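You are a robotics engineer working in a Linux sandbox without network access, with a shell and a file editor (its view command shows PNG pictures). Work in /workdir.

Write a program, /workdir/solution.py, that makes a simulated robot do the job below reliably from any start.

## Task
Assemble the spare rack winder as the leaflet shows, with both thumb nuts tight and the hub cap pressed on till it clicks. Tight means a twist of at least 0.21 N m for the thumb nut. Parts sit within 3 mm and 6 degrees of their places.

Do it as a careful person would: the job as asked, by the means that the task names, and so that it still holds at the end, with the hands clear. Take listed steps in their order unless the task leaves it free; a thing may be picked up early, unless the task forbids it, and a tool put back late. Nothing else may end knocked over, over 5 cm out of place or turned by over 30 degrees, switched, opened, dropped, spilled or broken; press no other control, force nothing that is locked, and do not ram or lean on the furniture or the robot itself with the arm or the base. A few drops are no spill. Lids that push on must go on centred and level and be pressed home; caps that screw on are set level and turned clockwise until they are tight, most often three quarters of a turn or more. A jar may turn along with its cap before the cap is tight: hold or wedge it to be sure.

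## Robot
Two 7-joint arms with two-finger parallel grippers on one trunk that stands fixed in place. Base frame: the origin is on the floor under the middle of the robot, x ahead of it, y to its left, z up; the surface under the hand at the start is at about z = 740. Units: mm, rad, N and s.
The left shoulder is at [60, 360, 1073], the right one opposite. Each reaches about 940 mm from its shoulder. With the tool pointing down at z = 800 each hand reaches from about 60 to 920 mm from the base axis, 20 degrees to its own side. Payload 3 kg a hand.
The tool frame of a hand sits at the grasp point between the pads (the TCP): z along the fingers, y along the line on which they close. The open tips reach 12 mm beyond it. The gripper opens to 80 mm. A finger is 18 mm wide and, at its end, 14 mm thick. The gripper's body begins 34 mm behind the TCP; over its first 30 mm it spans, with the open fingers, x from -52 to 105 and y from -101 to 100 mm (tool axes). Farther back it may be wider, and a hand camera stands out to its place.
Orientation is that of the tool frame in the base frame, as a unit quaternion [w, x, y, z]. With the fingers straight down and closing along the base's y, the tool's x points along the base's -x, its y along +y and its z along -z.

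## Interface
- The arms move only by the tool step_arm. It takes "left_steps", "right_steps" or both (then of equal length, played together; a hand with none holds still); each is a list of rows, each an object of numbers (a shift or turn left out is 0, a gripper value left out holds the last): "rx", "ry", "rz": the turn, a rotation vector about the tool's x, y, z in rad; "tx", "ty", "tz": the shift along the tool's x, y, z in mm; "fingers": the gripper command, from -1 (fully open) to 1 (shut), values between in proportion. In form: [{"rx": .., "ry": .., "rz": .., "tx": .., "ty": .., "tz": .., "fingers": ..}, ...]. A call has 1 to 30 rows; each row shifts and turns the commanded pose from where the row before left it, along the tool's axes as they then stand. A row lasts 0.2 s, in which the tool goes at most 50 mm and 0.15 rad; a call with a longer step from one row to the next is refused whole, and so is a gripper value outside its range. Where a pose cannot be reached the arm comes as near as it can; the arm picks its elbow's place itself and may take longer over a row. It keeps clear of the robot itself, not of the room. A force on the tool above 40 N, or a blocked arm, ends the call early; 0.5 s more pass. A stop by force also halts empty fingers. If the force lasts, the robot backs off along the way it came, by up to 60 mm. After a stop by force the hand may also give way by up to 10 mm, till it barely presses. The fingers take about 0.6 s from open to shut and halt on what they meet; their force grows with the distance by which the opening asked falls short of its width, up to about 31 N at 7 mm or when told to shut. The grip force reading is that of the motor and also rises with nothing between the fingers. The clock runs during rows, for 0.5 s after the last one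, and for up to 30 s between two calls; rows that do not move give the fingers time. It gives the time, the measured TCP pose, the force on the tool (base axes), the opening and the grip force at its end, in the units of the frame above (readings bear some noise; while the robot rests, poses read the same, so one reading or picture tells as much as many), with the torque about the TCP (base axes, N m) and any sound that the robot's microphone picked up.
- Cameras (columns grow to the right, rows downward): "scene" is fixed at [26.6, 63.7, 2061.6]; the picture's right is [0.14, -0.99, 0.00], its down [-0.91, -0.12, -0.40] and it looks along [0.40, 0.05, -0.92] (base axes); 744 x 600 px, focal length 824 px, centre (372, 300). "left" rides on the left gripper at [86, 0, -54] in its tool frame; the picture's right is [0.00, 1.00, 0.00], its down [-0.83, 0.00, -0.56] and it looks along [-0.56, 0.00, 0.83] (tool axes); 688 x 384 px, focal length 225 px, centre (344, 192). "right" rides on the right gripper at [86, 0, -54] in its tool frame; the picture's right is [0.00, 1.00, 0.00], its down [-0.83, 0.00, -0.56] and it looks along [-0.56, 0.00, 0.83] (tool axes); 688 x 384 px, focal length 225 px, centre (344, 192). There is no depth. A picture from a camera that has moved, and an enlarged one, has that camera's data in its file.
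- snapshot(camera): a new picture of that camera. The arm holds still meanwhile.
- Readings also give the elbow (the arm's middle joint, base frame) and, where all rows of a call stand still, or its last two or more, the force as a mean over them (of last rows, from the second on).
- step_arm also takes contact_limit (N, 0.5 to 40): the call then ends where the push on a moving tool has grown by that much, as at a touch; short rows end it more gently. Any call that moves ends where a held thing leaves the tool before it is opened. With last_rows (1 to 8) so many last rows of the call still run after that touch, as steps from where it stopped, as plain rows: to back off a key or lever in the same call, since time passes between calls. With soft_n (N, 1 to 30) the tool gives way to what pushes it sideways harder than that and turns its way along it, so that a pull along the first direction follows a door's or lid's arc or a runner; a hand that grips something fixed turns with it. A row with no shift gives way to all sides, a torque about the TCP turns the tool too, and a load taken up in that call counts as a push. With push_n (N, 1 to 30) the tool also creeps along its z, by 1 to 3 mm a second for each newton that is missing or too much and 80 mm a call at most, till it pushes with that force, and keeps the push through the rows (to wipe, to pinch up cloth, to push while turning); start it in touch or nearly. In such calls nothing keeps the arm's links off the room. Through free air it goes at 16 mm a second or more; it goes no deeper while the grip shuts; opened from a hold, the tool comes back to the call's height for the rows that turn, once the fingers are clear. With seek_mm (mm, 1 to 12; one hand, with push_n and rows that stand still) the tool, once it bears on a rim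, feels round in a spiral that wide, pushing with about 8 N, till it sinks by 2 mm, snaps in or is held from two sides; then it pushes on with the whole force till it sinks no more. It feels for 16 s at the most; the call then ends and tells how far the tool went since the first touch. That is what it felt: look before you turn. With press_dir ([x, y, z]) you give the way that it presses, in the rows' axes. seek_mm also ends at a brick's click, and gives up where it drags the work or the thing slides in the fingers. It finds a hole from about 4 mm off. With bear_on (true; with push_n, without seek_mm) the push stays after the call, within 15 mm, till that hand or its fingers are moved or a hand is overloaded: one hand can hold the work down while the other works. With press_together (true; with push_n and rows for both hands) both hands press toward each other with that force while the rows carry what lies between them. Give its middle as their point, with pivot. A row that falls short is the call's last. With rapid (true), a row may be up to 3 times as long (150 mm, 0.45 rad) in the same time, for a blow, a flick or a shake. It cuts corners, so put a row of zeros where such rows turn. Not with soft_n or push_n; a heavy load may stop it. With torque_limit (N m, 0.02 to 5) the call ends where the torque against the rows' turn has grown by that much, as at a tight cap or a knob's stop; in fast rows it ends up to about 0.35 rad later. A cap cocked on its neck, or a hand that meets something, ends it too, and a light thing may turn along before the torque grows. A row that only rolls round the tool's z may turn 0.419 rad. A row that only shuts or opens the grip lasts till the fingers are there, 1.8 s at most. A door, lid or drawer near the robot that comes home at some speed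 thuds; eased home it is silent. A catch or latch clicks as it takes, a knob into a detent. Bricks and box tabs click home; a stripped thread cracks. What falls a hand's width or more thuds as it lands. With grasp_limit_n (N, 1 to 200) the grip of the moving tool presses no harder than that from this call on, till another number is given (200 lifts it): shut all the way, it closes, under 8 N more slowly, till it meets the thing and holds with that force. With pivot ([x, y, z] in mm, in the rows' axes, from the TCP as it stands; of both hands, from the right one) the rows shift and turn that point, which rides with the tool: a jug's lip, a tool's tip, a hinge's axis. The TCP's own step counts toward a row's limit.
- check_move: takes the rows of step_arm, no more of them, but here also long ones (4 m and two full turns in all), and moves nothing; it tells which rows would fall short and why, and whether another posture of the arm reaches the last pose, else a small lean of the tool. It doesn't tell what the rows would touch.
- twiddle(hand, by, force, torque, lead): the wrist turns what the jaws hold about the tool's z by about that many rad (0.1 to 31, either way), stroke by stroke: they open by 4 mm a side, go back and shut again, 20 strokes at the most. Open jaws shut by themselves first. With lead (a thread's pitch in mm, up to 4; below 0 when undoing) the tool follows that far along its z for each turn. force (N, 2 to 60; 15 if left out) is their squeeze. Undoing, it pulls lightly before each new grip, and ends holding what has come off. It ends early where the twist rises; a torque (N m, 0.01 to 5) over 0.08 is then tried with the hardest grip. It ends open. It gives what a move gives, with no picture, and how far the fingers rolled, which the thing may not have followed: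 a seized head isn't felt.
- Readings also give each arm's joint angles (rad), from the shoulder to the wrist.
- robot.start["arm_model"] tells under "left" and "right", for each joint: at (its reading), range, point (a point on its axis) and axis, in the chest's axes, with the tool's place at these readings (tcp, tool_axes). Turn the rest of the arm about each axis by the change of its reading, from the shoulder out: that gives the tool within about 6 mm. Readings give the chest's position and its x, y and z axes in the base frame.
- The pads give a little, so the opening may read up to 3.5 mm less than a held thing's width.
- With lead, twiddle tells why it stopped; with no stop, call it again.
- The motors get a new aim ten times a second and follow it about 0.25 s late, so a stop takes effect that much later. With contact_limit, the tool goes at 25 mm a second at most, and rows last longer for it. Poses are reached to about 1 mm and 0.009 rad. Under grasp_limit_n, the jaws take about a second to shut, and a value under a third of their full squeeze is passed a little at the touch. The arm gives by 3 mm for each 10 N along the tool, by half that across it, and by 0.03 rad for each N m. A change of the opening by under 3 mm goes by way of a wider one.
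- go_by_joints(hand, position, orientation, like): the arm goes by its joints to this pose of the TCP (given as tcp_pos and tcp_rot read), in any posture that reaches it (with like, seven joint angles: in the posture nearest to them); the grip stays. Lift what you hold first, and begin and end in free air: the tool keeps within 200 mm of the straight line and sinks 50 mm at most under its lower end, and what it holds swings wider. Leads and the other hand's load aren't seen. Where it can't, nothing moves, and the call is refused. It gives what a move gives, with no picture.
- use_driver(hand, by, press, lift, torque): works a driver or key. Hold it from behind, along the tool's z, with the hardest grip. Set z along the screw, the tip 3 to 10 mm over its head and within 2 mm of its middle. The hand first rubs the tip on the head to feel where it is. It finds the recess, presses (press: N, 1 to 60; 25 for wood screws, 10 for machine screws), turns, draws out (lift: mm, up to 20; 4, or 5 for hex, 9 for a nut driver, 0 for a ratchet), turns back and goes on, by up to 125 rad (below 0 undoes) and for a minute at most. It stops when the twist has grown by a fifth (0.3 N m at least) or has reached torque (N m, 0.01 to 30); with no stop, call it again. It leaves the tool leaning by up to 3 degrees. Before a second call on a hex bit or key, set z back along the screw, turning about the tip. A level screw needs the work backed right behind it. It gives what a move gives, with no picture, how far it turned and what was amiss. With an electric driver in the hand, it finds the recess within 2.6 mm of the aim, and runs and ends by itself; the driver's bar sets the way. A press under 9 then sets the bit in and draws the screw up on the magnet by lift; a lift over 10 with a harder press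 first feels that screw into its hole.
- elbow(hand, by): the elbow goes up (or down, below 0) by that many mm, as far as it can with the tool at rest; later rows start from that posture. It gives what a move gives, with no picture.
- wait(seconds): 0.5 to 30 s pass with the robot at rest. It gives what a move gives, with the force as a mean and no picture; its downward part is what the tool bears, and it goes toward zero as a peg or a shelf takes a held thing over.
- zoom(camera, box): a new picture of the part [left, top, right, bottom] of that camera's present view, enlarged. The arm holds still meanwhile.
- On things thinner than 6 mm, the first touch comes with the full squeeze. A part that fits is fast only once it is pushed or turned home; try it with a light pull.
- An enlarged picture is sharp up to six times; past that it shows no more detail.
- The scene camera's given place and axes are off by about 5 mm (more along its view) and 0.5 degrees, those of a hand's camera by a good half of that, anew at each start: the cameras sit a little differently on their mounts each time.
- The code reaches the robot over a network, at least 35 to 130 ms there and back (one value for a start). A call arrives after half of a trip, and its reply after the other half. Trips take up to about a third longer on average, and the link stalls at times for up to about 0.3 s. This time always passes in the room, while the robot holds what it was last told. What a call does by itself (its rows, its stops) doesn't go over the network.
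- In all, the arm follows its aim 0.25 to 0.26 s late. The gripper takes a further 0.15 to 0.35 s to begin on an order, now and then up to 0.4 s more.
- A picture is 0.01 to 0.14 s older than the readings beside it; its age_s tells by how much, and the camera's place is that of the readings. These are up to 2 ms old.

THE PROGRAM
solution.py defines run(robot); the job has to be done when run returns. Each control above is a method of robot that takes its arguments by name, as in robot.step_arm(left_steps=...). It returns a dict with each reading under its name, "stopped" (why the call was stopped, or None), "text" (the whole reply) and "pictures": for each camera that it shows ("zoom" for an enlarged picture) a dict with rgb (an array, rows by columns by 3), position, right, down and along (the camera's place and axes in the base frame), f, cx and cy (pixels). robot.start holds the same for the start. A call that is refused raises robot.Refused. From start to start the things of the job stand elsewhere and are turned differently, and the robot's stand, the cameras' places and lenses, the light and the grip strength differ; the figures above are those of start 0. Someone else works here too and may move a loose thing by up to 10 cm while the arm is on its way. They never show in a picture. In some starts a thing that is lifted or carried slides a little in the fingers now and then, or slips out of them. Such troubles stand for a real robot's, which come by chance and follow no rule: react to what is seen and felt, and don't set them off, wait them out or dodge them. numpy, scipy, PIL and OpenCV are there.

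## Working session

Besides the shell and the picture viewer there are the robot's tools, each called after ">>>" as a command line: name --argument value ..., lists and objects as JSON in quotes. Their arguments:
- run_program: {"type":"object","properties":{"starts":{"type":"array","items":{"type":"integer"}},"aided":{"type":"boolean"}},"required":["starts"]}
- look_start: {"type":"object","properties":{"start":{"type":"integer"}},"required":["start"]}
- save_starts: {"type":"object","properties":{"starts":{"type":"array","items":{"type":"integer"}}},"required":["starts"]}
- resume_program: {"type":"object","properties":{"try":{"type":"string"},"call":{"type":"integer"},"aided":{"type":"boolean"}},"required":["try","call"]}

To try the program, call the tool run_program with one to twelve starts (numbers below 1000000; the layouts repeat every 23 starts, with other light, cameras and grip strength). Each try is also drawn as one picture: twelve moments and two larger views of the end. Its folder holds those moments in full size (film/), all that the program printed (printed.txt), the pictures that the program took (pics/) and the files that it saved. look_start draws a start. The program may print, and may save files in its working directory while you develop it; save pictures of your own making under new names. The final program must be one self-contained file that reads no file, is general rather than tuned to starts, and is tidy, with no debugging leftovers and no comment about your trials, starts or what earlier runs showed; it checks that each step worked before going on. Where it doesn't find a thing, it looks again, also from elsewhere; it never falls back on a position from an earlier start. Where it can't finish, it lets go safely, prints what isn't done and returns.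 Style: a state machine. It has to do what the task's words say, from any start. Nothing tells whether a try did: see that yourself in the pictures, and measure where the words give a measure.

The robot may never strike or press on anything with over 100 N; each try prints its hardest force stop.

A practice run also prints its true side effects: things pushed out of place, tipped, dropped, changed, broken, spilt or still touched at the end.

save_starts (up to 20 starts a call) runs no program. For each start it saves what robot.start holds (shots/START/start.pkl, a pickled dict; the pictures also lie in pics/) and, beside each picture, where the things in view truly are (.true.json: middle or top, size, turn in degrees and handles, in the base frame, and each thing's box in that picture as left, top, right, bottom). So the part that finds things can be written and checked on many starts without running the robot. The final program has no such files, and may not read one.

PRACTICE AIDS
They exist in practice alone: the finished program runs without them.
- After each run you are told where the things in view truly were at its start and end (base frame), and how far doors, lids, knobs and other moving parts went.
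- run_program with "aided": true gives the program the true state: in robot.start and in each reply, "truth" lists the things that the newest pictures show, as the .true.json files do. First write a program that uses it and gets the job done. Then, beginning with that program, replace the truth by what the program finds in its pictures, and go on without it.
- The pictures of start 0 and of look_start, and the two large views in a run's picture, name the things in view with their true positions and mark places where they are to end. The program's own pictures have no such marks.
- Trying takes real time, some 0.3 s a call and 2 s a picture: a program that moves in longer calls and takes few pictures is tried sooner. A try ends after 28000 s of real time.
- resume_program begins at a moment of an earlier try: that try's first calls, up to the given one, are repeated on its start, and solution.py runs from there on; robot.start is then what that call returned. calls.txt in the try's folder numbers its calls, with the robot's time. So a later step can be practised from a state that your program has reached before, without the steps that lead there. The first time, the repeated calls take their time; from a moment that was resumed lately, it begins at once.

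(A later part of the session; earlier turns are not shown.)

```bash
cd /workdir && cat src/j_job.py | sed -n 360,700p
```

```text
                arm.go(pose(nudge.way) @ arm.tool, stride=5, contact_limit=6)
            else:
                arm.drag(nudge.way)
            gone = (arm.tool - nudge.tool)[:3, 3] @ direction
            thing.where = pose(max(gone - nudge.gap, 0) * direction) @ thing.where
            arm.go(pose(-min(gone, nudge.gap) * direction) @ arm.tool)
        self.withdraw(0)
        return State.INSPECT

    def grasp(self):
        """Checks from above that the part is still there, then grips and lifts it."""
        bench, arm, grip, thing = self.bench, self.arm, self.grip, self.thing
        chart = bench.chart()
        arm.travel(arm.above(pose(grip.entry) @ grip.tool, chart, grip.opening, 25), chart, grip.opening)
        seen = follow_loose(thing, arm.look(*thing.body, 10, bench.screens(thing)))
        if seen.likeness < 0.5 and self.visits[State.GRASP] % 3:
            print(f"The {thing.kind.name} does not show under the hand.")
            return State.INSPECT
        where = seen.where if seen.likeness >= 0.5 else thing.where
        tool = pose((where @ inverse(grip.held))[:3, 3], grip.tool[:3, :3])
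        if not self.close_on(tool, grip):
            print(f"The fingers did not close on the {thing.kind.name}.")
            self.shunned.append((arm, grip.tool))
            self.withdraw(0)
            return State.INSPECT
        bench.loose.remove(thing)
        held = inverse(arm.tool) @ where
        self.carry_as(shift(y=-apply(held, grip.hold.point)[1]) @ held)
        self.holding, self.clamped = True, False
        self.slide_out()
        arm.rise(arm.above(arm.tool, bench.chart(), arm.opening, 40)[2, 3] - arm.tool[2, 3])
        return State.CARRY

    def carry(self):
        """Sees how the part lies in the fingers and takes it over its post, or else over a free spot."""
        bench, arm, step = self.bench, self.arm, self.step
        self.watch_held()
        chart, grip = bench.chart(), self.grip._replace(tool=arm.tool)
        for find in (lambda: mountings(grip, step, bench.plate, chart) * (self.gate >= 0),
                     lambda: set_downs(grip, step.kind, bench.free_spots(self.arms), chart)):
            for self.placing in sorted(find(), key=by_cost)[:8]:
                if arm.can_follow(self.way(arm.tool, self.placing.tool, arm.opening, chart)):
                    arm.travel(arm.above(self.placing.tool, chart, arm.opening, 20), chart)
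                    self.gate = 0
                    return State.ALIGN if self.placing.step else State.SET_DOWN
        raise Stuck(f"there is nowhere to put the {step.kind.name}")

    def set_down(self):
        """Lowers the held part onto the bench, to be taken again in a better way."""
        arm = self.arm
        self.watch_held()
        arm.lower(arm.tool[2, 3] - self.placing.tool[2, 3] + 1, 4)
        self.thing = Thing(self.step.kind, arm.tool @ self.grip.held)
        self.bench.loose.append(self.thing)
        self.clamped = True
        self.withdraw(release_opening(self.grip.hold) + 6)
        self.shunned = []
        return State.ADVANCE if isinstance(self.step, Errand) else State.INSPECT

    # Putting it on

    def align(self):
        """Brings the part's bore just over the next tip, by sight of the part and of the wall plate."""
        bench, arm, step = self.bench, self.arm, self.step
        self.watch_held()
        if not self.watch_plate([self.thing.body]) and self.gate == 0:
            return State.RELOCATE
        part = self.thing.where
        goal = raised(bench.plate @ step.place @ turn(EZ, self.placing.spin), step.gates[self.gate] + 3 - step.seat)
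        correction = swing(part[:3, 2], EZ)
        spin = 0 if step.kind.round else wrap(heading(goal[:3, 0]) - heading((correction @ part)[:3, 0]))
        tilt = angle_between(part[:3, 2], EZ)
        if tilt > 8 or abs(spin) > 10 or np.linalg.norm((goal - part)[:2, 3]) > 15:
            return State.CARRY
        if tilt < (1 if step.kind is K_COVER else 2):
            correction = np.eye(4)
        tool = pose(goal[:3, 3]) @ turn(EZ, spin) @ correction @ pose(-part[:3, 3]) @ arm.tool
        height = arm.tool[2, 3] - tool[2, 3]
        if height > 12:
            arm.go(raised(tool, height))
            if arm.lower(height, 6):
                raise Trouble("the hand met something on its way down")
        arm.settle(tool)
        return State.INSERT

    def insert(self):
        """Lowers the part over the tip. If it lands on the tip, the hand looks, feels round and looks again."""
        arm, step, tip = self.arm, self.step, TABLE + self.step.gates[self.gate]

        def bottom():
            return (arm.tool @ self.grip.held)[2, 3]

        def centred(slack):
            self.watch_held()
            self.watch_plate([self.thing.body])
            return step.offset(self.bench.plate, self.thing.where) < slack

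        last = self.gate == len(step.gates) - 1
        aim = (self.placing.tool @ self.grip.held)[2, 3] if last else TABLE + step.gates[self.gate + 1] + 4
        aim += 2.7 * (step is CAP_STEP)
        engaged, on = max(tip - 8, aim + 2.5), True
        if arm.lower(bottom() - aim, 10):
            on = centred(3)
            if on and bottom() > engaged:
                arm.seek()
                arm.rise(aim - bottom() if step.kind is not K_NUT else 0)
                on = centred(5)
            on = on and bottom() < engaged
        if arm.opening < self.grip.hold.width - 6:
            raise Trouble(f"the {step.kind.name} is no longer in the fingers")
        if not on:
            print(f"The {step.kind.name} did not go on.")
            arm.rise(tip + 10 - bottom())
            self.gate = -1 if self.visits[State.INSERT] % 5 == 0 else self.gate
            return State.CARRY if self.gate < 0 else State.ALIGN
        if not last:
            self.gate += 1
            return State.ALIGN
        self.bench.mounted[step] = inverse(self.bench.plate) @ arm.tool @ self.grip.held
        arm.load, self.holding, self.clamped = np.zeros((0, 3)), False, True
        return State.PRESS if step is CAP_STEP else State.RELEASE

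    def press(self):
        """Presses the gripped cap down, a millimetre at a time, until it is heard to click."""
        arm, rest = self.arm, self.arm.read("force")[2]
        for _ in range(20):
            arm.go(raised(arm.tool, -1))
            if re.search(r"heard:.*(snap|click)", self.link.now["text"]):
                self.fastened.add(self.step)
                break
            if arm.read("force")[2] > PRESS_FORCE + min(rest, 0) + 3 * (self.visits[State.PRESS] - 1):
                break
        return State.RELEASE

    def release(self):
        self.withdraw(release_opening(self.grip.hold))
        return State.CHECK

    def check(self):
        """Measures by sight where the step's part sits, and decides what it still needs."""
        bench, step, views = self.bench, self.step, []
        low = bench.plate @ step.place @ turn(EZ, heading(bench.mounted[step][:3, 0]) - (step.spin or 0))
        self.handier_arm(low[:3, 3])
        for slant in (40, 30, 50):
            views.append(self.view_of((step.kind.plain, low), 22, slant, views, bench.winder(without=[step])))
            if len(views) == 1 and not self.watch_plate():
                return State.RELOCATE
            seen = follow_mounted(step, bench.plate, views)
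            place = inverse(bench.plate) @ seen.where
            high = place[2, 3] - step.seat
            askew = 0 if step.spin is None else wrap(heading(place[:3, 0]) - step.spin)
            expected = step.kind is K_NUT and step not in self.fastened or high < 1.8
            if seen.likeness > 0.4 and (expected or len(views) > 1):
                break
        if seen.likeness < (0.33 if self.slipped else 0.22):
            print(f"The {step} does not show.")
            if step in self.done:
                return State.ADVANCE
            del bench.mounted[step]
            return State.SURVEY
        bench.mounted[step] = place
        self.done.discard(step)
        if step.kind is K_NUT:
            return State.ADVANCE if step in self.fastened and high < 1.8 else State.SCREW
        if high > 1.8 or abs(askew) > 3 or step is CAP_STEP and step not in self.fastened:
            return State.ADJUST
        return State.ADVANCE

    def adjust(self):
        """Grips the part on its post, turns it toward its place (a round one just a little), and pushes it down."""
        bench, step = self.bench, self.step
        place = bench.mounted[step]
        thing = Thing(step.kind, bench.plate @ place)
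        angle = 13.0 if step.spin is None else np.clip(wrap(step.spin - heading(place[:3, 0])), -95, 95)
        sweep = np.array([about(thing.where[:3, 3], turn(EZ, a)) for a in np.linspace(0, angle, int(abs(angle) / 5) + 2)])
        chart, around, options = bench.chart(), bench.chart(without=[step]), []
        capped = step is CRANK_STEP and CAP_STEP in bench.mounted
        candidates = grasps(self.arms, thing, chart, around, self.shunned)
        for grasp in distinct([grasp for grasp in candidates if grasp.hold.point[0] > 60 or not capped], 15)[:400]:
            arm, tools = grasp.arm, sweep @ grasp.tool
            lift = around.lift(arm, tools, finger_points(grasp.opening), TIGHT)
            if lift.max() < 0.5 and np.ptp(arm.twist(tools)) < 180:
                options.append((grasp.cost + arm.strain(tools).max() + 5 * (arm is not self.arm), grasp, -lift[-1]))
        for cost, grasp, room in sorted(options, key=by_cost)[:8]:
            arm = self.use(grasp.arm)
            way = self.way(arm.tool, grasp.tool, grasp.opening, chart) + list(sweep @ grasp.tool)
            if cost < np.inf and arm.can_follow(way):
                break
        else:
            raise Stuck(f"there is no way to take hold of the {step}")
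        self.grip = grasp
        arm.travel(arm.above(grasp.tool, chart, grasp.opening, 25), chart, grasp.opening)
        if not self.close_on(grasp.tool, grasp):
            self.shunned.append((arm, grasp.tool))
            self.withdraw(0)
            return State.CHECK
        if step is CAP_STEP:
            return State.PRESS
        arm.play(rows_through(sweep @ arm.tool, 10, 0.1) + [PAUSE], contact_limit=8)
        if place[2, 3] > step.seat + 1.8:
            arm.lower(min(place[2, 3] - step.seat + 1, room), 10)
        bench.mounted[step] = place @ turn(EZ, angle)
        return State.RELEASE

    # The thumb nuts

    def over_nut(self, yaw):
        nut = self.bench.plate @ self.bench.mounted[self.step]
        hold = HOLDS[K_NUT][0]
        return hand_down(nut[:3, 3] + (hold.at + hold.depth) * EZ, heading(self.bench.plate[:3, 0]) + yaw)

    def screw(self):
        """Runs the nut down its stud, stroke by stroke, till it resists. The fingers stay clear of the shaft."""
        bench, step, hold = self.bench, self.step, HOLDS[K_NUT][0]
        self.fastened.discard(step)
        strokes = [(arm.strain(np.array([self.over_nut(middle + a) for a in (STROKE / 2, 0, -STROKE / 2)])).sum()
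                    + 5 * (arm is not self.arm), arm, middle) for arm in self.arms for middle in (0, 180)]
        cost, arm, middle = min(strokes, key=by_cost)
        if cost == np.inf:
            raise Stuck(f"the {step} is out of reach")
        self.use(arm)
        first, opening, chart = middle + STROKE / 2, hold.width + 13, bench.chart()
        self.grip = Grasp(0, arm, self.over_nut(first), opening, hold, 0, None)
        arm.travel(arm.above(self.over_nut(first), chart, opening, 25), chart, opening)
        if not self.watch_plate():
            return State.RELOCATE
        if not self.close_on(self.over_nut(first), self.grip):
            return State.RELEASE
        for stroke in range(36):
            height = bench.mounted[step][2, 3]
            count = 6 if height > step.seat + 1.3 else 12
            rows = [{"rz": float(np.radians(STROKE) / count), "tz": 0.43 / count}] * count
            push = [{"tz": 1.0}] * int(height > THREAD_START - 1)
            resisted = arm.play([fingers_row(0)] + push + rows, torque_limit=0.12)
            back = np.radians(arm.twist(arm.tool) - arm.twist(self.over_nut(first)))
            count = int(abs(back) / 0.37) + 1
            arm.play([fingers_row(opening)] + [{"rz": float(back / count)}] * count + [{"tz": -1.0}] * len(push) + [PAUSE])
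            bench.mounted[step] = raised(bench.mounted[step], -0.43)
            if resisted or stroke % 2 == 0:
                self.watch_nut()
                arm.settle(self.over_nut(first))
            if resisted:
                return State.TIGHTEN
        raise Trouble(f"the {step} does not run down")

    def watch_nut(self):
        bench, step = self.bench, self.step
        if not self.watch_plate():
            raise Trouble("the wall plate is not where it was")
        view = self.arm.look(NUT, bench.plate @ bench.mounted[step], 8)
        height = (inverse(bench.plate) @ follow_mounted(step, bench.plate, [view]).where)[2, 3]
        expected = bench.mounted[step][2, 3]
        bench.mounted[step] = raised(step.place, np.clip(height, expected - 1, expected + 1.5) - step.seat)

    def tighten(self):
        """Turns on in small steps, reading the twist at the wrist. The pads slip over the nut's lobes at last."""
        arm, torques, peak = self.arm, [], 0.0
        arm.grip(0)
        while peak < AIMED_TORQUE and len(torques) < 45:
            arm.play([{"rz": 0.04}])
            torques.append(arm.read("wrist_torque")[2])
            peak = max(peak, sum(torques[-3:]) / 3)
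        if peak > TIGHT_TORQUE:
            self.fastened.add(self.step)
        return State.RELEASE

    # Going on, and what to do about trouble

    def advance(self):
        step = self.agenda.pop(0)
        if step in AGENDA and step not in self.done:
            print(f"In place: {step}.")
            self.done.add(step)
        self.begin_step()
        return State.CHOOSE if self.agenda else State.FINISH

    def recover(self):
        """Gets the hand clear, and works out from the fingers whether a part is still held."""
        bench, arm, step = self.bench, self.arm, self.step
        self.link.call("wait", seconds=1)
        if self.holding and arm.opening < self.grip.hold.width - 6:
            print(f"The {step.kind.name} has slipped out of the fingers.")
            self.holding, self.slipped, self.surveyed = False, True, False
            if step.offset(bench.plate, arm.tool @ self.grip.held) < 15:
                bench.mounted[step] = step.place
        if self.holding:
            arm.rise(arm.above(arm.tool, bench.chart(), arm.opening, 25)[2, 3] - arm.tool[2, 3])
        else:
            self.withdraw(release_opening(self.grip.hold) if self.clamped else 0)
        if isinstance(self.trouble, Stuck):
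            self.trouble = None
            arm.unwind()
        if self.holding:
            return State.CARRY
        if isinstance(step, Errand) and self.visits[State.RECOVER] > 1:
            return State.ADVANCE
        return State.CHOOSE if arm.camera.calibrated else State.FIND_PLATE

    def let_go(self):
        """Gives up: a held part is put on the bench, and the hand is taken clear."""
        if self.holding:
            self.gate = -1
            if self.carry() is State.SET_DOWN:
                self.set_down()
        else:
            self.withdraw(release_opening(self.grip.hold) if self.clamped else 0)
        return State.ADVANCE if isinstance(self.step, Errand) and not self.holding else State.FINISH

    def finish(self):
        if self.holding:
            self.arm.lower(self.arm.tool[2, 3] - TABLE, 4)
            self.withdraw(release_opening(self.grip.hold))
        self.use(self.arm).park(self.bench.chart())
        return State.DONE


def run(robot):
    Job(robot).run()
```

```bash
cd /workdir && cat src/h_plan.py src/i_pose.py
```

```text
# --------------------------------------------------------------------------
# The leaflet, and the planning of grasps
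# --------------------------------------------------------------------------

class Step:
    """A part goes over a post to a height on the wall plate, turned to a spin where that matters.

    Its gates are the heights of the tips that its bores must pass on the way down.
    """

    def __init__(self, kind, post, seat, spin=None, gates=None):
        self.kind, self.post, self.spin = kind, post, spin
        x, y, _, tip = POSTS.get(post, (0, 0, 0, 0))
        self.place, self.gates = shift(x, y, seat) @ turn(EZ, spin or 0), gates or [tip]
        self.seat = seat

    def __str__(self):
        return f"{self.kind.name} on the {self.post}"

    def offset(self, plate, where):
        """How far to the side of its place a part is."""
        return np.linalg.norm((where - plate @ self.place)[:2, 3])

    def preference(self, plate, thing):
        """Of two alike parts, the one on the side of the post is taken."""
        return apply(inverse(plate), thing.centre)[0] * self.place[0, 3]

    def bodies(self, plate):
        """What the step adds to the winder."""
        return [(self.kind.plain, plate @ self.place)]


class Errand:
    """A part that is in the way, or soon will be out of reach, is only moved to a free spot of the bench."""

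    def __init__(self, thing):
        self.kind, self.origin = thing.kind, thing.centre

    def __str__(self):
        return f"{self.kind.name} to a free spot"

    def offset(self, plate, where):
        return np.inf

    def preference(self, plate, thing):
        return -np.linalg.norm(thing.centre - self.origin)

    def bodies(self, plate):
        return []


PAWL_STEP, CRANK_STEP = Step(K_PAWL, "pin", 8, spin=160), Step(K_CRANK, "shaft", 63.3, spin=40)
CAP_STEP = Step(K_CAP, "shaft", 94)
# A step that comes up a second time is checked again: later work may have turned the part.
AGENDA = [Step(K_RATCHET, "shaft", 8), PAWL_STEP, Step(K_DRUM, "axle", 8), Step(K_DRUM, "axle", 22),
          Step(K_LARGE, "axle", 36), Step(K_SMALL, "shaft", 34),
          Step(K_SLEEVE, "left stud", 8), Step(K_SLEEVE, "right stud", 8), PAWL_STEP,
          Step(K_COVER, "sleeves", 55.3, spin=0, gates=[104, 76.5]),
          Step(K_NUT, "left stud", 63.3), Step(K_NUT, "right stud", 63.3), CRANK_STEP, CAP_STEP, CRANK_STEP, PAWL_STEP]
THREAD_START = 71.0


class Hold:
    """A way to hold a part: across a width, on a stretch (span) of the z axis of a frame on the part.

    The point `at` on that line lies `depth` beyond the TCP. The fingers must stay off the solids to `avoid`.
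    A square hold closes along the frame's y, any other from all round. A firm one bears a push on the bore.
    """

    def __init__(self, width, span, at, depth, avoid=(), frame=np.eye(4), square=False, most_lean=180, firm=True,
                 cost=0):
        self.width, self.span, self.at, self.depth, self.avoid = width, span, at, depth, avoid
        self.frame, self.square, self.most_lean, self.firm, self.cost = frame, square, most_lean, firm, cost
        self.point = apply(frame, at * EZ)


HOLDS = {
    K_RATCHET: [Hold(15.8, (10, 26), 19, 5, avoid=[0]), Hold(30, (0, 10), 6, 8, cost=40)],
    K_PAWL: [Hold(13.9, (0, 20), 14, 8, avoid=[1]),
             Hold(19.8, (-3, 20), 2, 8, frame=shift(z=10) @ turn(EY, 90) @ turn(EZ, 90), square=True, cost=60)],
    K_DRUM: [Hold(54, (0, 14), 7, 7)],
    K_LARGE: [Hold(24, (8, 18), 14.5, 7.5, avoid=[0]), Hold(67, (0, 8), 5, 9, cost=50)],
    K_SMALL: [Hold(23.5, (0, 20), 12, 6)],
    K_SLEEVE: [Hold(17.8, (0, 47), 38, 5)],
    K_COVER: [Hold(44, (0, 8), 4, 6, frame=shift(x), square=True, most_lean=31, cost=abs(x) / 5) for x in (0, -10, 10)]
             + [Hold(44, (0, 8), 4, 6, frame=shift(x), square=True, firm=False, cost=30) for x in range(-72, 73, 18)],
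    K_NUT: [Hold(27, (5, 15), 10.5, 7)],
    K_CRANK: [Hold(20, (0, 30), 24, 7, square=True, most_lean=19),
              Hold(18, (36, 68), 52, 4, avoid=[1], frame=shift(80), firm=False, cost=25),
              Hold(20, (0, 30), 12, 4, avoid=[1], cost=35),
              Hold(8, (20, 66), 43, 7, avoid=[0, 2], frame=shift(z=26) @ turn(EY, 90) @ turn(EZ, 90), square=True, cost=20)],
    K_CAP: [Hold(20.8, (0, 13), 7.5, 8)],
}
RELEASE_GAP = 5

# `held` is the part's pose in the tool frame. The hand comes down beside `tool` by `entry`, and slides in.
Grasp = namedtuple("Grasp", "cost arm tool opening hold lean held entry", defaults=[np.zeros(3)])
# Where the tool lets go, and the step that this serves, or None on the bench.
Placing = namedtuple("Placing", "cost tool step spin")


def turns(axis, angles):
    return np.array([turn(axis, angle) for angle in angles])


def approaches(frame, hold):
    """Tool poses from above for a hold on the z of a frame, with their leans from that axis and their slides."""
    spins = (0, 180) if hold.square else heading(frame[2]) + np.arange(0, 360, 15)
    leans = [lean for lean in range(-174, 181, 6) if abs(lean) <= hold.most_lean]
    slides = (0, 2) if frame[2, 2] > 0.98 else (-9, -4, 0, 2, 4, 6, 8, 10)
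    tools = (frame @ np.array([shift(z=hold.at + slide) for slide in slides])[:, None, None] @ turns(EZ, spins)[:, None]
             @ turns(EY, 180 + np.array(leans)) @ shift(z=-hold.depth)).reshape(-1, 4, 4)
    keep = (tilt_of(-tools[:, :3, 2]) < 52) & (np.abs(tools[:, 2, 1]) < 0.3)
    slides, _, leans = lattice(slides, spins, leans)[keep].T
    return tools[keep], leans, slides


def purchase(hold, tools):
    """The length of the hold's line that lies well within the pads, for tool poses in the hold's frame."""
    line = np.arange(hold.span[0] + 0.25, hold.span[1], 0.5)[:, None] * EZ
    x, _, z = np.moveaxis((line - tools[:, None, :3, 3]) @ tools[:, :3, :3], -1, 0)
    return 0.5 * ((np.abs(x) < 7.8) & (z > -9) & (z < 10.8)).sum(-1)


def fouls(kind, where, hold, tool, opening):
    """Whether the fingers would meet another portion of the part, coming down or closing."""
    coming = [apply(raised(tool, height), finger_points(opening)) for height in (0, 7, 14)]
    points = apply(inverse(where), np.vstack(coming + [apply(tool, finger_points(hold.width))]))
    solids = [kind.plain.solids[k] for k in hold.avoid]
    return any((points @ solid.planes[:, :3].T + solid.planes[:, 3]).max(1).min() < 1.2 for solid in solids)


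def grasps(arms, thing, chart, around, shunned=()):
    """The grasps on a thing, cheapest first; `around` is the chart without it.

    Shunned are (arm, tool pose) pairs that went wrong.
    """
    kind, found = thing.kind, []
    flips = [np.eye(4)] + [about(kind.shape.centre, turn(EX, 180))] * kind.reversible
    for arm, flip, hold, gap in itertools.product(arms, flips, HOLDS[kind], (8, 4.5)):
        where, opening = thing.where @ flip, min(hold.width + 2 * gap, FULLY_OPEN)
        if kind.reversible and where[2, 2] < -0.5:
            continue
        frame, fingers = where @ hold.frame, finger_points(opening)
        tools, leans, slides = approaches(frame, hold)
        keep = arm.strain(tools) < np.inf
        tools, leans, slides = tools[keep], leans[keep], slides[keep]
        lift = np.maximum(np.maximum(around.under_fingers(tools, fingers, TIGHT), chart.under_hand(arm, tools, TIGHT)), 0)
        tools = raised(tools, lift)
        length = purchase(hold, inverse(frame) @ tools)
        cost = (hold.cost + 4 * (8 - gap) + 0.5 * np.abs(leans) * (not hold.square or frame[2, 2] > 0.5)
                + 0.7 * np.abs(slides) + lift + 4 * np.maximum(9 - length, 0) + 50 * np.abs(tools[:, 2, 1])
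                + arm.strain(tools) + around.crowding(arm, tools, fingers))
        for k in np.flatnonzero((length >= 4) & (cost < np.inf)):
            if not (hold.avoid and fouls(kind, where, hold, tools[k], opening)):
                failures = sum(other is arm and turn_between(tool, tools[k]) < 25 for other, tool in shunned)
                found.append(Grasp(cost[k] + 50 * failures, arm, tools[k], opening, hold, leans[k], inverse(tools[k]) @ where))
    return sorted(found, key=by_cost)


def sliding_grasps(arms, thing, bench, shunned):
    """Grasps under an overhang. The hand slides in and out on the level, square to the line on which it closes."""
    bodies, found = bench.bodies(without=[thing]), []
    chart, cavern = Chart(bench.ground, bodies), Cavern(bench.ground, bodies)
    for grasp in grasps(arms, thing, Cavern(bench.ground, bodies + [thing.body]), cavern, shunned)[:300]:
        fingers, load = finger_points(grasp.opening), apply(grasp.held, thing.kind.shape.sample)
        for side in (1, -1):
            entries = np.arange(0, 61, 5)[:, None] * side * unit(np.cross(grasp.tool[:3, 1], EZ))
            tools = np.array([pose(entry) @ grasp.tool for entry in entries])
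            passable = np.logical_and.accumulate(cavern.lift(grasp.arm, tools, fingers, TIGHT) < 0.1)
            outside = (chart.lift(grasp.arm, tools, fingers, TIGHT) < 0.1) & (chart.overlap(carried(tools, load), 5) < 6)
            found += [grasp._replace(cost=grasp.cost + np.linalg.norm(entry), entry=entry)
                      for entry in entries[passable & outside][:1]]
    return sorted(found, key=by_cost)


def by_cost(option):
    return option[0]


def hardship(arms, thing, bench, without=(), more=()):
    """The cost of the cheapest grasp on a thing, were some things gone and more bodies there."""
    chart, around = (bench.chart(without, list(more) + own) for own in ([thing.body], []))
    return min((grasp.cost for grasp in grasps(arms, thing, chart, around)), default=np.inf)


def is_under(thing, bodies):
    """Whether the thing would catch on one of the bodies when lifted."""
    points = apply(thing.where, thing.kind.plain.sample)
    return np.mean(Chart(np.zeros(MAP_SIZE, np.float32), bodies).heights[cells(points)] > points[:, 2] + 3) > 0.02


def release_opening(hold):
    return min(hold.width + 2 * RELEASE_GAP, FULLY_OPEN)


def mountings(grasp, step, plate, chart):
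    """Ways to put the grasped part on its post. It is let go as low as the hand can come."""
    arm, kind, fingers = grasp.arm, step.kind, finger_points(release_opening(grasp.hold))
    if isinstance(step, Errand) or not grasp.hold.firm or kind is K_CAP and abs(grasp.lean) > 19:
        return []
    spins = np.arange(-165, 181, 15) if kind.round or kind is K_CRANK else np.zeros(1)
    tools = plate @ step.place @ turns(EZ, spins) @ inverse(grasp.held)
    strain = np.maximum(arm.strain(tools), arm.strain(raised(tools, step.gates[0] + 25 - step.seat)))
    spins, tools, strain = (values[strain < np.inf] for values in (spins, tools, strain))
    least = {K_NUT: THREAD_START - 1.5 - step.seat}.get(kind, 0)
    most = {K_NUT: least + 2, K_CAP: 0}.get(kind, step.gates[-1] - 8 - step.seat)
    lift = np.maximum(chart.lift(arm, tools, fingers, TIGHT), least)
    easy = np.clip(chart.lift(arm, tools, fingers, EASY), lift, np.minimum(lift + 8, most))
    tools = raised(tools, easy)
    cost = strain + 0.25 * easy + 2 * chart.crowding(arm, tools, fingers)
    cost += 0.03 * np.abs(arm.twist(tools) - arm.twist(grasp.tool))
    if kind is K_CRANK:
        cost += 0.1 * np.abs(spins) + 25 * (spins != 0)
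    return [Placing(cost[k], tools[k], step, spins[k]) for k in np.flatnonzero(lift <= most)]


def toppled(kind, part):
    """Where a part comes to lie when it tips upright over its lowest corner."""
    corners = apply(part, kind.shape.corners)
    return about(corners[corners[:, 2].argmin()], swing(part[:3, 2], EZ)) @ part


def set_downs(grasp, kind, spots, chart):
    """Ways to put the grasped part on free spots of the bench: upright if it can be, else on its side.

    A flat part is rather leant so far that it tips upright.
    """
    arm, fingers, found = grasp.arm, finger_points(release_opening(grasp.hold)), []
    rolls = turns(EY, (0, -kind.stoop, kind.stoop) if kind.stoop else [0])
    hands = np.array([turn(EZ, yaw + 90) @ roll @ hand_down((0, 0, 0), -90, pitch)
                      for yaw in range(0, 360, 30) for roll in rolls for pitch in range(-60, 61, 6)])
    parts = hands @ grasp.held
    tilt, askew = tilt_of(parts[:, :3, 2]), tilt_of((parts @ turn(EY, -kind.stoop))[:, :3, 2])
    if kind.reversible:
        askew = np.minimum(askew, 180 - askew)
    aside = np.abs(tilt - 90)
    if kind.flat:
        aside = np.where(tilt < (86 if kind.long else 103), np.abs(tilt - 45), 110 + 2 * (180 - tilt))
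    unrest = np.minimum(2 * askew, 90 + aside + 200 * np.abs(hands[:, 2, 1]))
    rests = np.array([toppled(kind, part) if kind.flat and 30 < lean < 86 else part for part, lean in zip(parts, tilt)])
    foot = carried(rests, kind.shape.centre[None])[:, 0]
    foot[:, 2] = carried(parts, kind.shape.corners)[..., 2].min(-1)
    for spot in spots:
        tools = hands.copy()
        tools[:, :3, 3] = spot - foot
        blocked = chart.overlap(carried(rests, kind.shape.sample) + (spot - foot)[:, None], 14) > 1
        lift = np.maximum(chart.lift(arm, tools, fingers, TIGHT), 0) + 100 * blocked
        tools = raised(tools, lift)
        cost = unrest + 5 * lift + arm.strain(tools) + chart.crowding(arm, tools, fingers)
        cost += 0.03 * np.abs(arm.twist(tools) - arm.twist(grasp.tool))
        found += [Placing(cost[k], tools[k], None, 0) for k in np.flatnonzero((cost < np.inf) & (lift < 15))]
    return found


def distinct(options, sector):
    """The cheapest grasp for each arm, hold, lean and sector of the last joint."""
    groups = {}
    for grasp in options:
        groups.setdefault((grasp.arm, grasp.hold, grasp.lean, (grasp.arm.twist(grasp.tool) + 180) // sector), grasp)
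    return list(groups.values())


def plans(options, step, bench, arms):
    """(cost, grasp, placing), cheapest first: straight onto the post, or to the bench for a better grasp."""
    chart, detour = bench.chart(), 80
    found = sorted(((grasp.cost + placing.cost, grasp, placing)
                    for grasp in distinct(options, 60 if step.kind.round else 10)[:400]
                    for placing in mountings(grasp, step, bench.plate, chart)), key=by_cost)
    while found and found[0][0] < options[0].cost + detour:
        yield found.pop(0)
    spots = bench.free_spots(arms)[:1]
    found += [(grasp.cost + placing.cost + detour, grasp, placing) for grasp in distinct(options, 120)[:60]
              for placing in sorted(set_downs(grasp, step.kind, spots, chart), key=by_cost)[:4]]
    yield from sorted(found, key=by_cost)


# The shut fingers come down at `tool` and go along `way`. They meet the thing after a `gap`, or with none, drag it.
Nudge = namedtuple("Nudge", "cost arm tool way gap")


def leeway(thing, direction, around):
    """How far, up to 70 mm, a thing can slide before it runs into something."""
    lengths = np.arange(0, 71, 5)
    points = apply(thing.where, thing.kind.plain.sample) + lengths[:, None, None] * direction
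    buried = np.clip(around.heights[cells(points)] - points[..., 2] - 2, 0, 20).mean(1)
    return lengths[np.maximum.accumulate(buried) < buried[0] + 0.4][-1]


def contacts(thing, direction, tips):
    """(cost, gap, tool positions) to push a thing from behind or drag it by its top, for hands with those tips."""
    lowest = tips[..., 2].min(1)
    points = apply(thing.where, thing.kind.plain.points) - thing.centre
    lane = points[np.abs(points @ np.cross(EZ, direction)) < 14]
    bottom, top = lane[:, 2].min(), lane[:, 2].max()
    for height in np.arange(bottom + 3, top - 2.5, 4)[:6]:
        rear = (lane[lane[:, 2] > height - 1] @ direction).min()
        front = np.where(tips[..., 2] - lowest[:, None] <= top - height, tips @ direction, -np.inf).max(1)
        yield 0.5 * (height - bottom), 4, (rear - front - 4)[:, None] * direction + (height - lowest)[:, None] * EZ
    if thing.kind.flat and abs(thing.where[2, 2]) > 0.97:
        ends = np.array([points[points[:, 2] < low + 1].mean(0) for points, low in zip(tips, lowest)])
        for x in (0, -30, 30, -60, 60) if thing.kind.long else [0]:
            yield 20 + abs(x) / 2, 0, x * thing.where[:3, 0] + (top + 2) * EZ - ends


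def pushes(arm, thing, direction, length, chart, around):
    """The best way for an arm to move a thing in a direction, as a list of one or none."""
    hands = np.array([swing(EZ, turn(EZ, side)[:3, :3] @ turn(EY, lean)[:3, 2]) @ hand_down((0, 0, 0), yaw)
                      for lean in (0, 16, 28, 40) for side in range(0, 360, 30 if lean else 360)
                      for yaw in range(0, 360, 30)])
    hands = hands[arm.strain(pose(thing.centre) @ hands) < np.inf]
    fingers, found = finger_points(0), []
    for extra, gap, positions in contacts(thing, direction, carried(hands, fingers)) if len(hands) else ():
        tools = hands.copy()
        tools[:, :3, 3] = thing.centre + positions
        cost = extra + arm.strain(tools) + 30 * np.abs(tools[:, 2, 1])
        cost[chart.under_hand(arm, tools, TIGHT) > 0] = np.inf
        for gone in np.linspace(0, length + gap, 6):
            tools, cost = tools[cost < np.inf], cost[cost < np.inf]
            along = pose(gone * direction) @ tools
            cost += np.where(around.lift(arm, along, fingers, TIGHT) > 0, np.inf, 0.1 * arm.strain(along))
        found += [Nudge(c, arm, tool, (length + gap) * direction, gap) for c, tool in zip(cost, tools) if c < np.inf]
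    return sorted(found, key=by_cost)[:1]


def nudges(arms, thing, bench, tried):
    """Ways to push a thing to where it is easier to take, cheapest first; `tried` are earlier directions."""
    chart, around, found = bench.chart(), bench.chart(without=[thing]), []
    aim = (bench.free_spots(arms) + [bench.plate[:3, 3] - 150 * EX])[0]
    for direction in turns(EZ, range(0, 360, 30))[:, :3, 0]:
        room = leeway(thing, direction, around)
        for length in (room, room / 2):
            options = [n for arm in arms if length >= 15 for n in pushes(arm, thing, direction, length, chart, around)]
            if options:
                there = Thing(thing.kind, pose(length * direction) @ thing.where)
                cost = min(hardship(arms, there, bench, without=[thing]), 200)
                cost += 0.4 * np.linalg.norm(there.centre - aim) + 30 * sum(way @ direction > 0.8 for way in tried)
                found += [nudge._replace(cost=nudge.cost + cost) for nudge in options]
                break
    return sorted(found, key=by_cost)
# --------------------------------------------------------------------------
# Following known things by sight
# --------------------------------------------------------------------------

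def lying_flat(where):
    return shift(*where[:2, 3], TABLE) @ turn(EZ, heading(where[:3, 0]))


def straightened(thing, slack):
    """The thing, set exactly on end if it is seen so within some degrees."""
    axis = thing.where[:3, 2]
    end = EZ * np.sign(axis[2])
    where = about(thing.centre, swing(axis, end)) @ thing.where if angle_between(axis, end) < slack else thing.where
    return Thing(thing.kind, where, thing.likeness, examined=True)


def follow_plate(where, views, span=5):
    """The wall plate's pose, sought within a span (mm) of where it was, and how well the views agree."""
    across = np.linspace(-span, span, 2 * int(span ** 0.65) + 1)
    blur = (across[1] - across[0]) / 2
    starts = [best_shift(PLATE, where @ turn(EZ, a), views, lattice(across, across, [0]), blur)
              for a in np.arange(-(span // 12), span // 12 + 1) * 4]
    starts = [where] + best_of(starts, 3)
    fits = [fit(PLATE, start, views, (2 * blur, 2, 2, 1.5, 1, 0.7, 0.5), FLAT) for start in starts]
    return max(((agreement(PLATE, where, views), where) for where in fits), key=by_cost)[::-1]


def is_hidden(shape, where, view):
    """Whether too few of the shape's edges can show in a view to fix its place."""
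    _, _, normals, weights = trace(shape, where, view)
    return np.linalg.eigvalsh(normals.T @ (normals * weights[:, None]))[0] < 5


def follow_loose(thing, view):
    """A thing on the bench as one more view shows it."""
    freedom = FLAT[:, :2] if thing.kind.round else FLAT
    where = fit(thing.kind.plain, thing.where, [view], (3, 2.5, 2, 1.5, 1), freedom)
    likeness = judge(thing.kind, where, [view]).likeness
    if thing.kind.teeth:
        closely = sharpen(thing.kind, where, [view], freedom=FLAT)
        likeness = max(likeness, appraise(thing.kind, closely, [view]).likeness)
    return Thing(thing.kind, where, likeness)


def follow_held(kind, grasp, view):
    """The held part. It may have slid between the pads, turned about their line or rolled about its own."""
    hold, views = grasp.hold, [view]
    guess, closing = view.tool @ grasp.held, view.tool[:3, 1]
    across = unit(np.cross(closing, apply(guess, hold.point) - view.eye))
    deeper, slides = np.cross(across, closing), np.arange(-12, 12.5, 0.75)[:, None] * across

    def own_axis(where):
        return (where @ hold.frame)[:3, 2]

    def settled(start):
        axes = np.column_stack([closing, own_axis(start), np.cross(closing, own_axis(start))])
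        limits = dict(freedom=block_diag(view.tool[:3, :3], axes), pivot=apply(start, hold.point),
                      doubt=np.array([4, 0.5, 4, 0.1, 0.05, 0.015]))
        return sharpen(kind, fit(kind.plain, start, views, (2, 1.5, 1.5, 1), **limits), views, **limits)

    def merit(where):
        slid = np.linalg.norm(apply(where, hold.point) - apply(guess, hold.point))
        turned = angle_between(where[:3, 2], guess[:3, 2]) if kind.round else 2.5 * turn_between(where, guess)
        return agreement(kind.shape, where, views, 1.5) - 0.003 * slid - 0.001 * turned

    where, passes = guess, [(kind.plain, closing, 32), (kind.shape, closing, 20)]
    if kind in (K_PAWL, K_CRANK):
        passes.insert(0, (kind.plain, own_axis(guess), 88))
    for shape, axis, most in passes:
        tries = [pose(depth * deeper) @ about(apply(where, hold.point), turn(axis, angle)) @ where
                 for depth in range(-8, 9, 4) for angle in range(-most, most + 1, 4)]
        starts = best_of([best_shift(shape, start, views, slides, 0.5) for start in tries], 6)
        where = max(map(settled, [where] + starts), key=merit)
    return appraise(kind, where, views)


def follow_mounted(step, plate, views):
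    """The step's part at whatever height and spin it has on its post."""
    kind, place = step.kind, plate @ step.place
    spins = np.arange(0, 360, 5) if kind in (K_PAWL, K_CRANK) else [0]
    rises = np.arange(0, step.gates[0] - step.seat, 1.0)[:, None] * EZ
    starts = [best_shift(kind.plain, place @ turn(EZ, a), views, rises, 1.5 if len(spins) > 1 else 0.7) for a in spins]
    starts = [place] + best_of(starts, 3)
    limits = dict(doubt=np.array([0.05, 0.05, 5, 0.002, 0.002, 0.2]))
    fits = [sharpen(kind, fit(kind.plain, start, views, (2.5, 2, 1.5), pivot=start[:3, 3], **limits), views,
                    pivot=start[:3, 3], **limits) for start in starts]
    return likeliest(appraise(kind, raised(where, max(place[2, 3] - 1 - where[2, 3], 0)), views) for where in fits)
```

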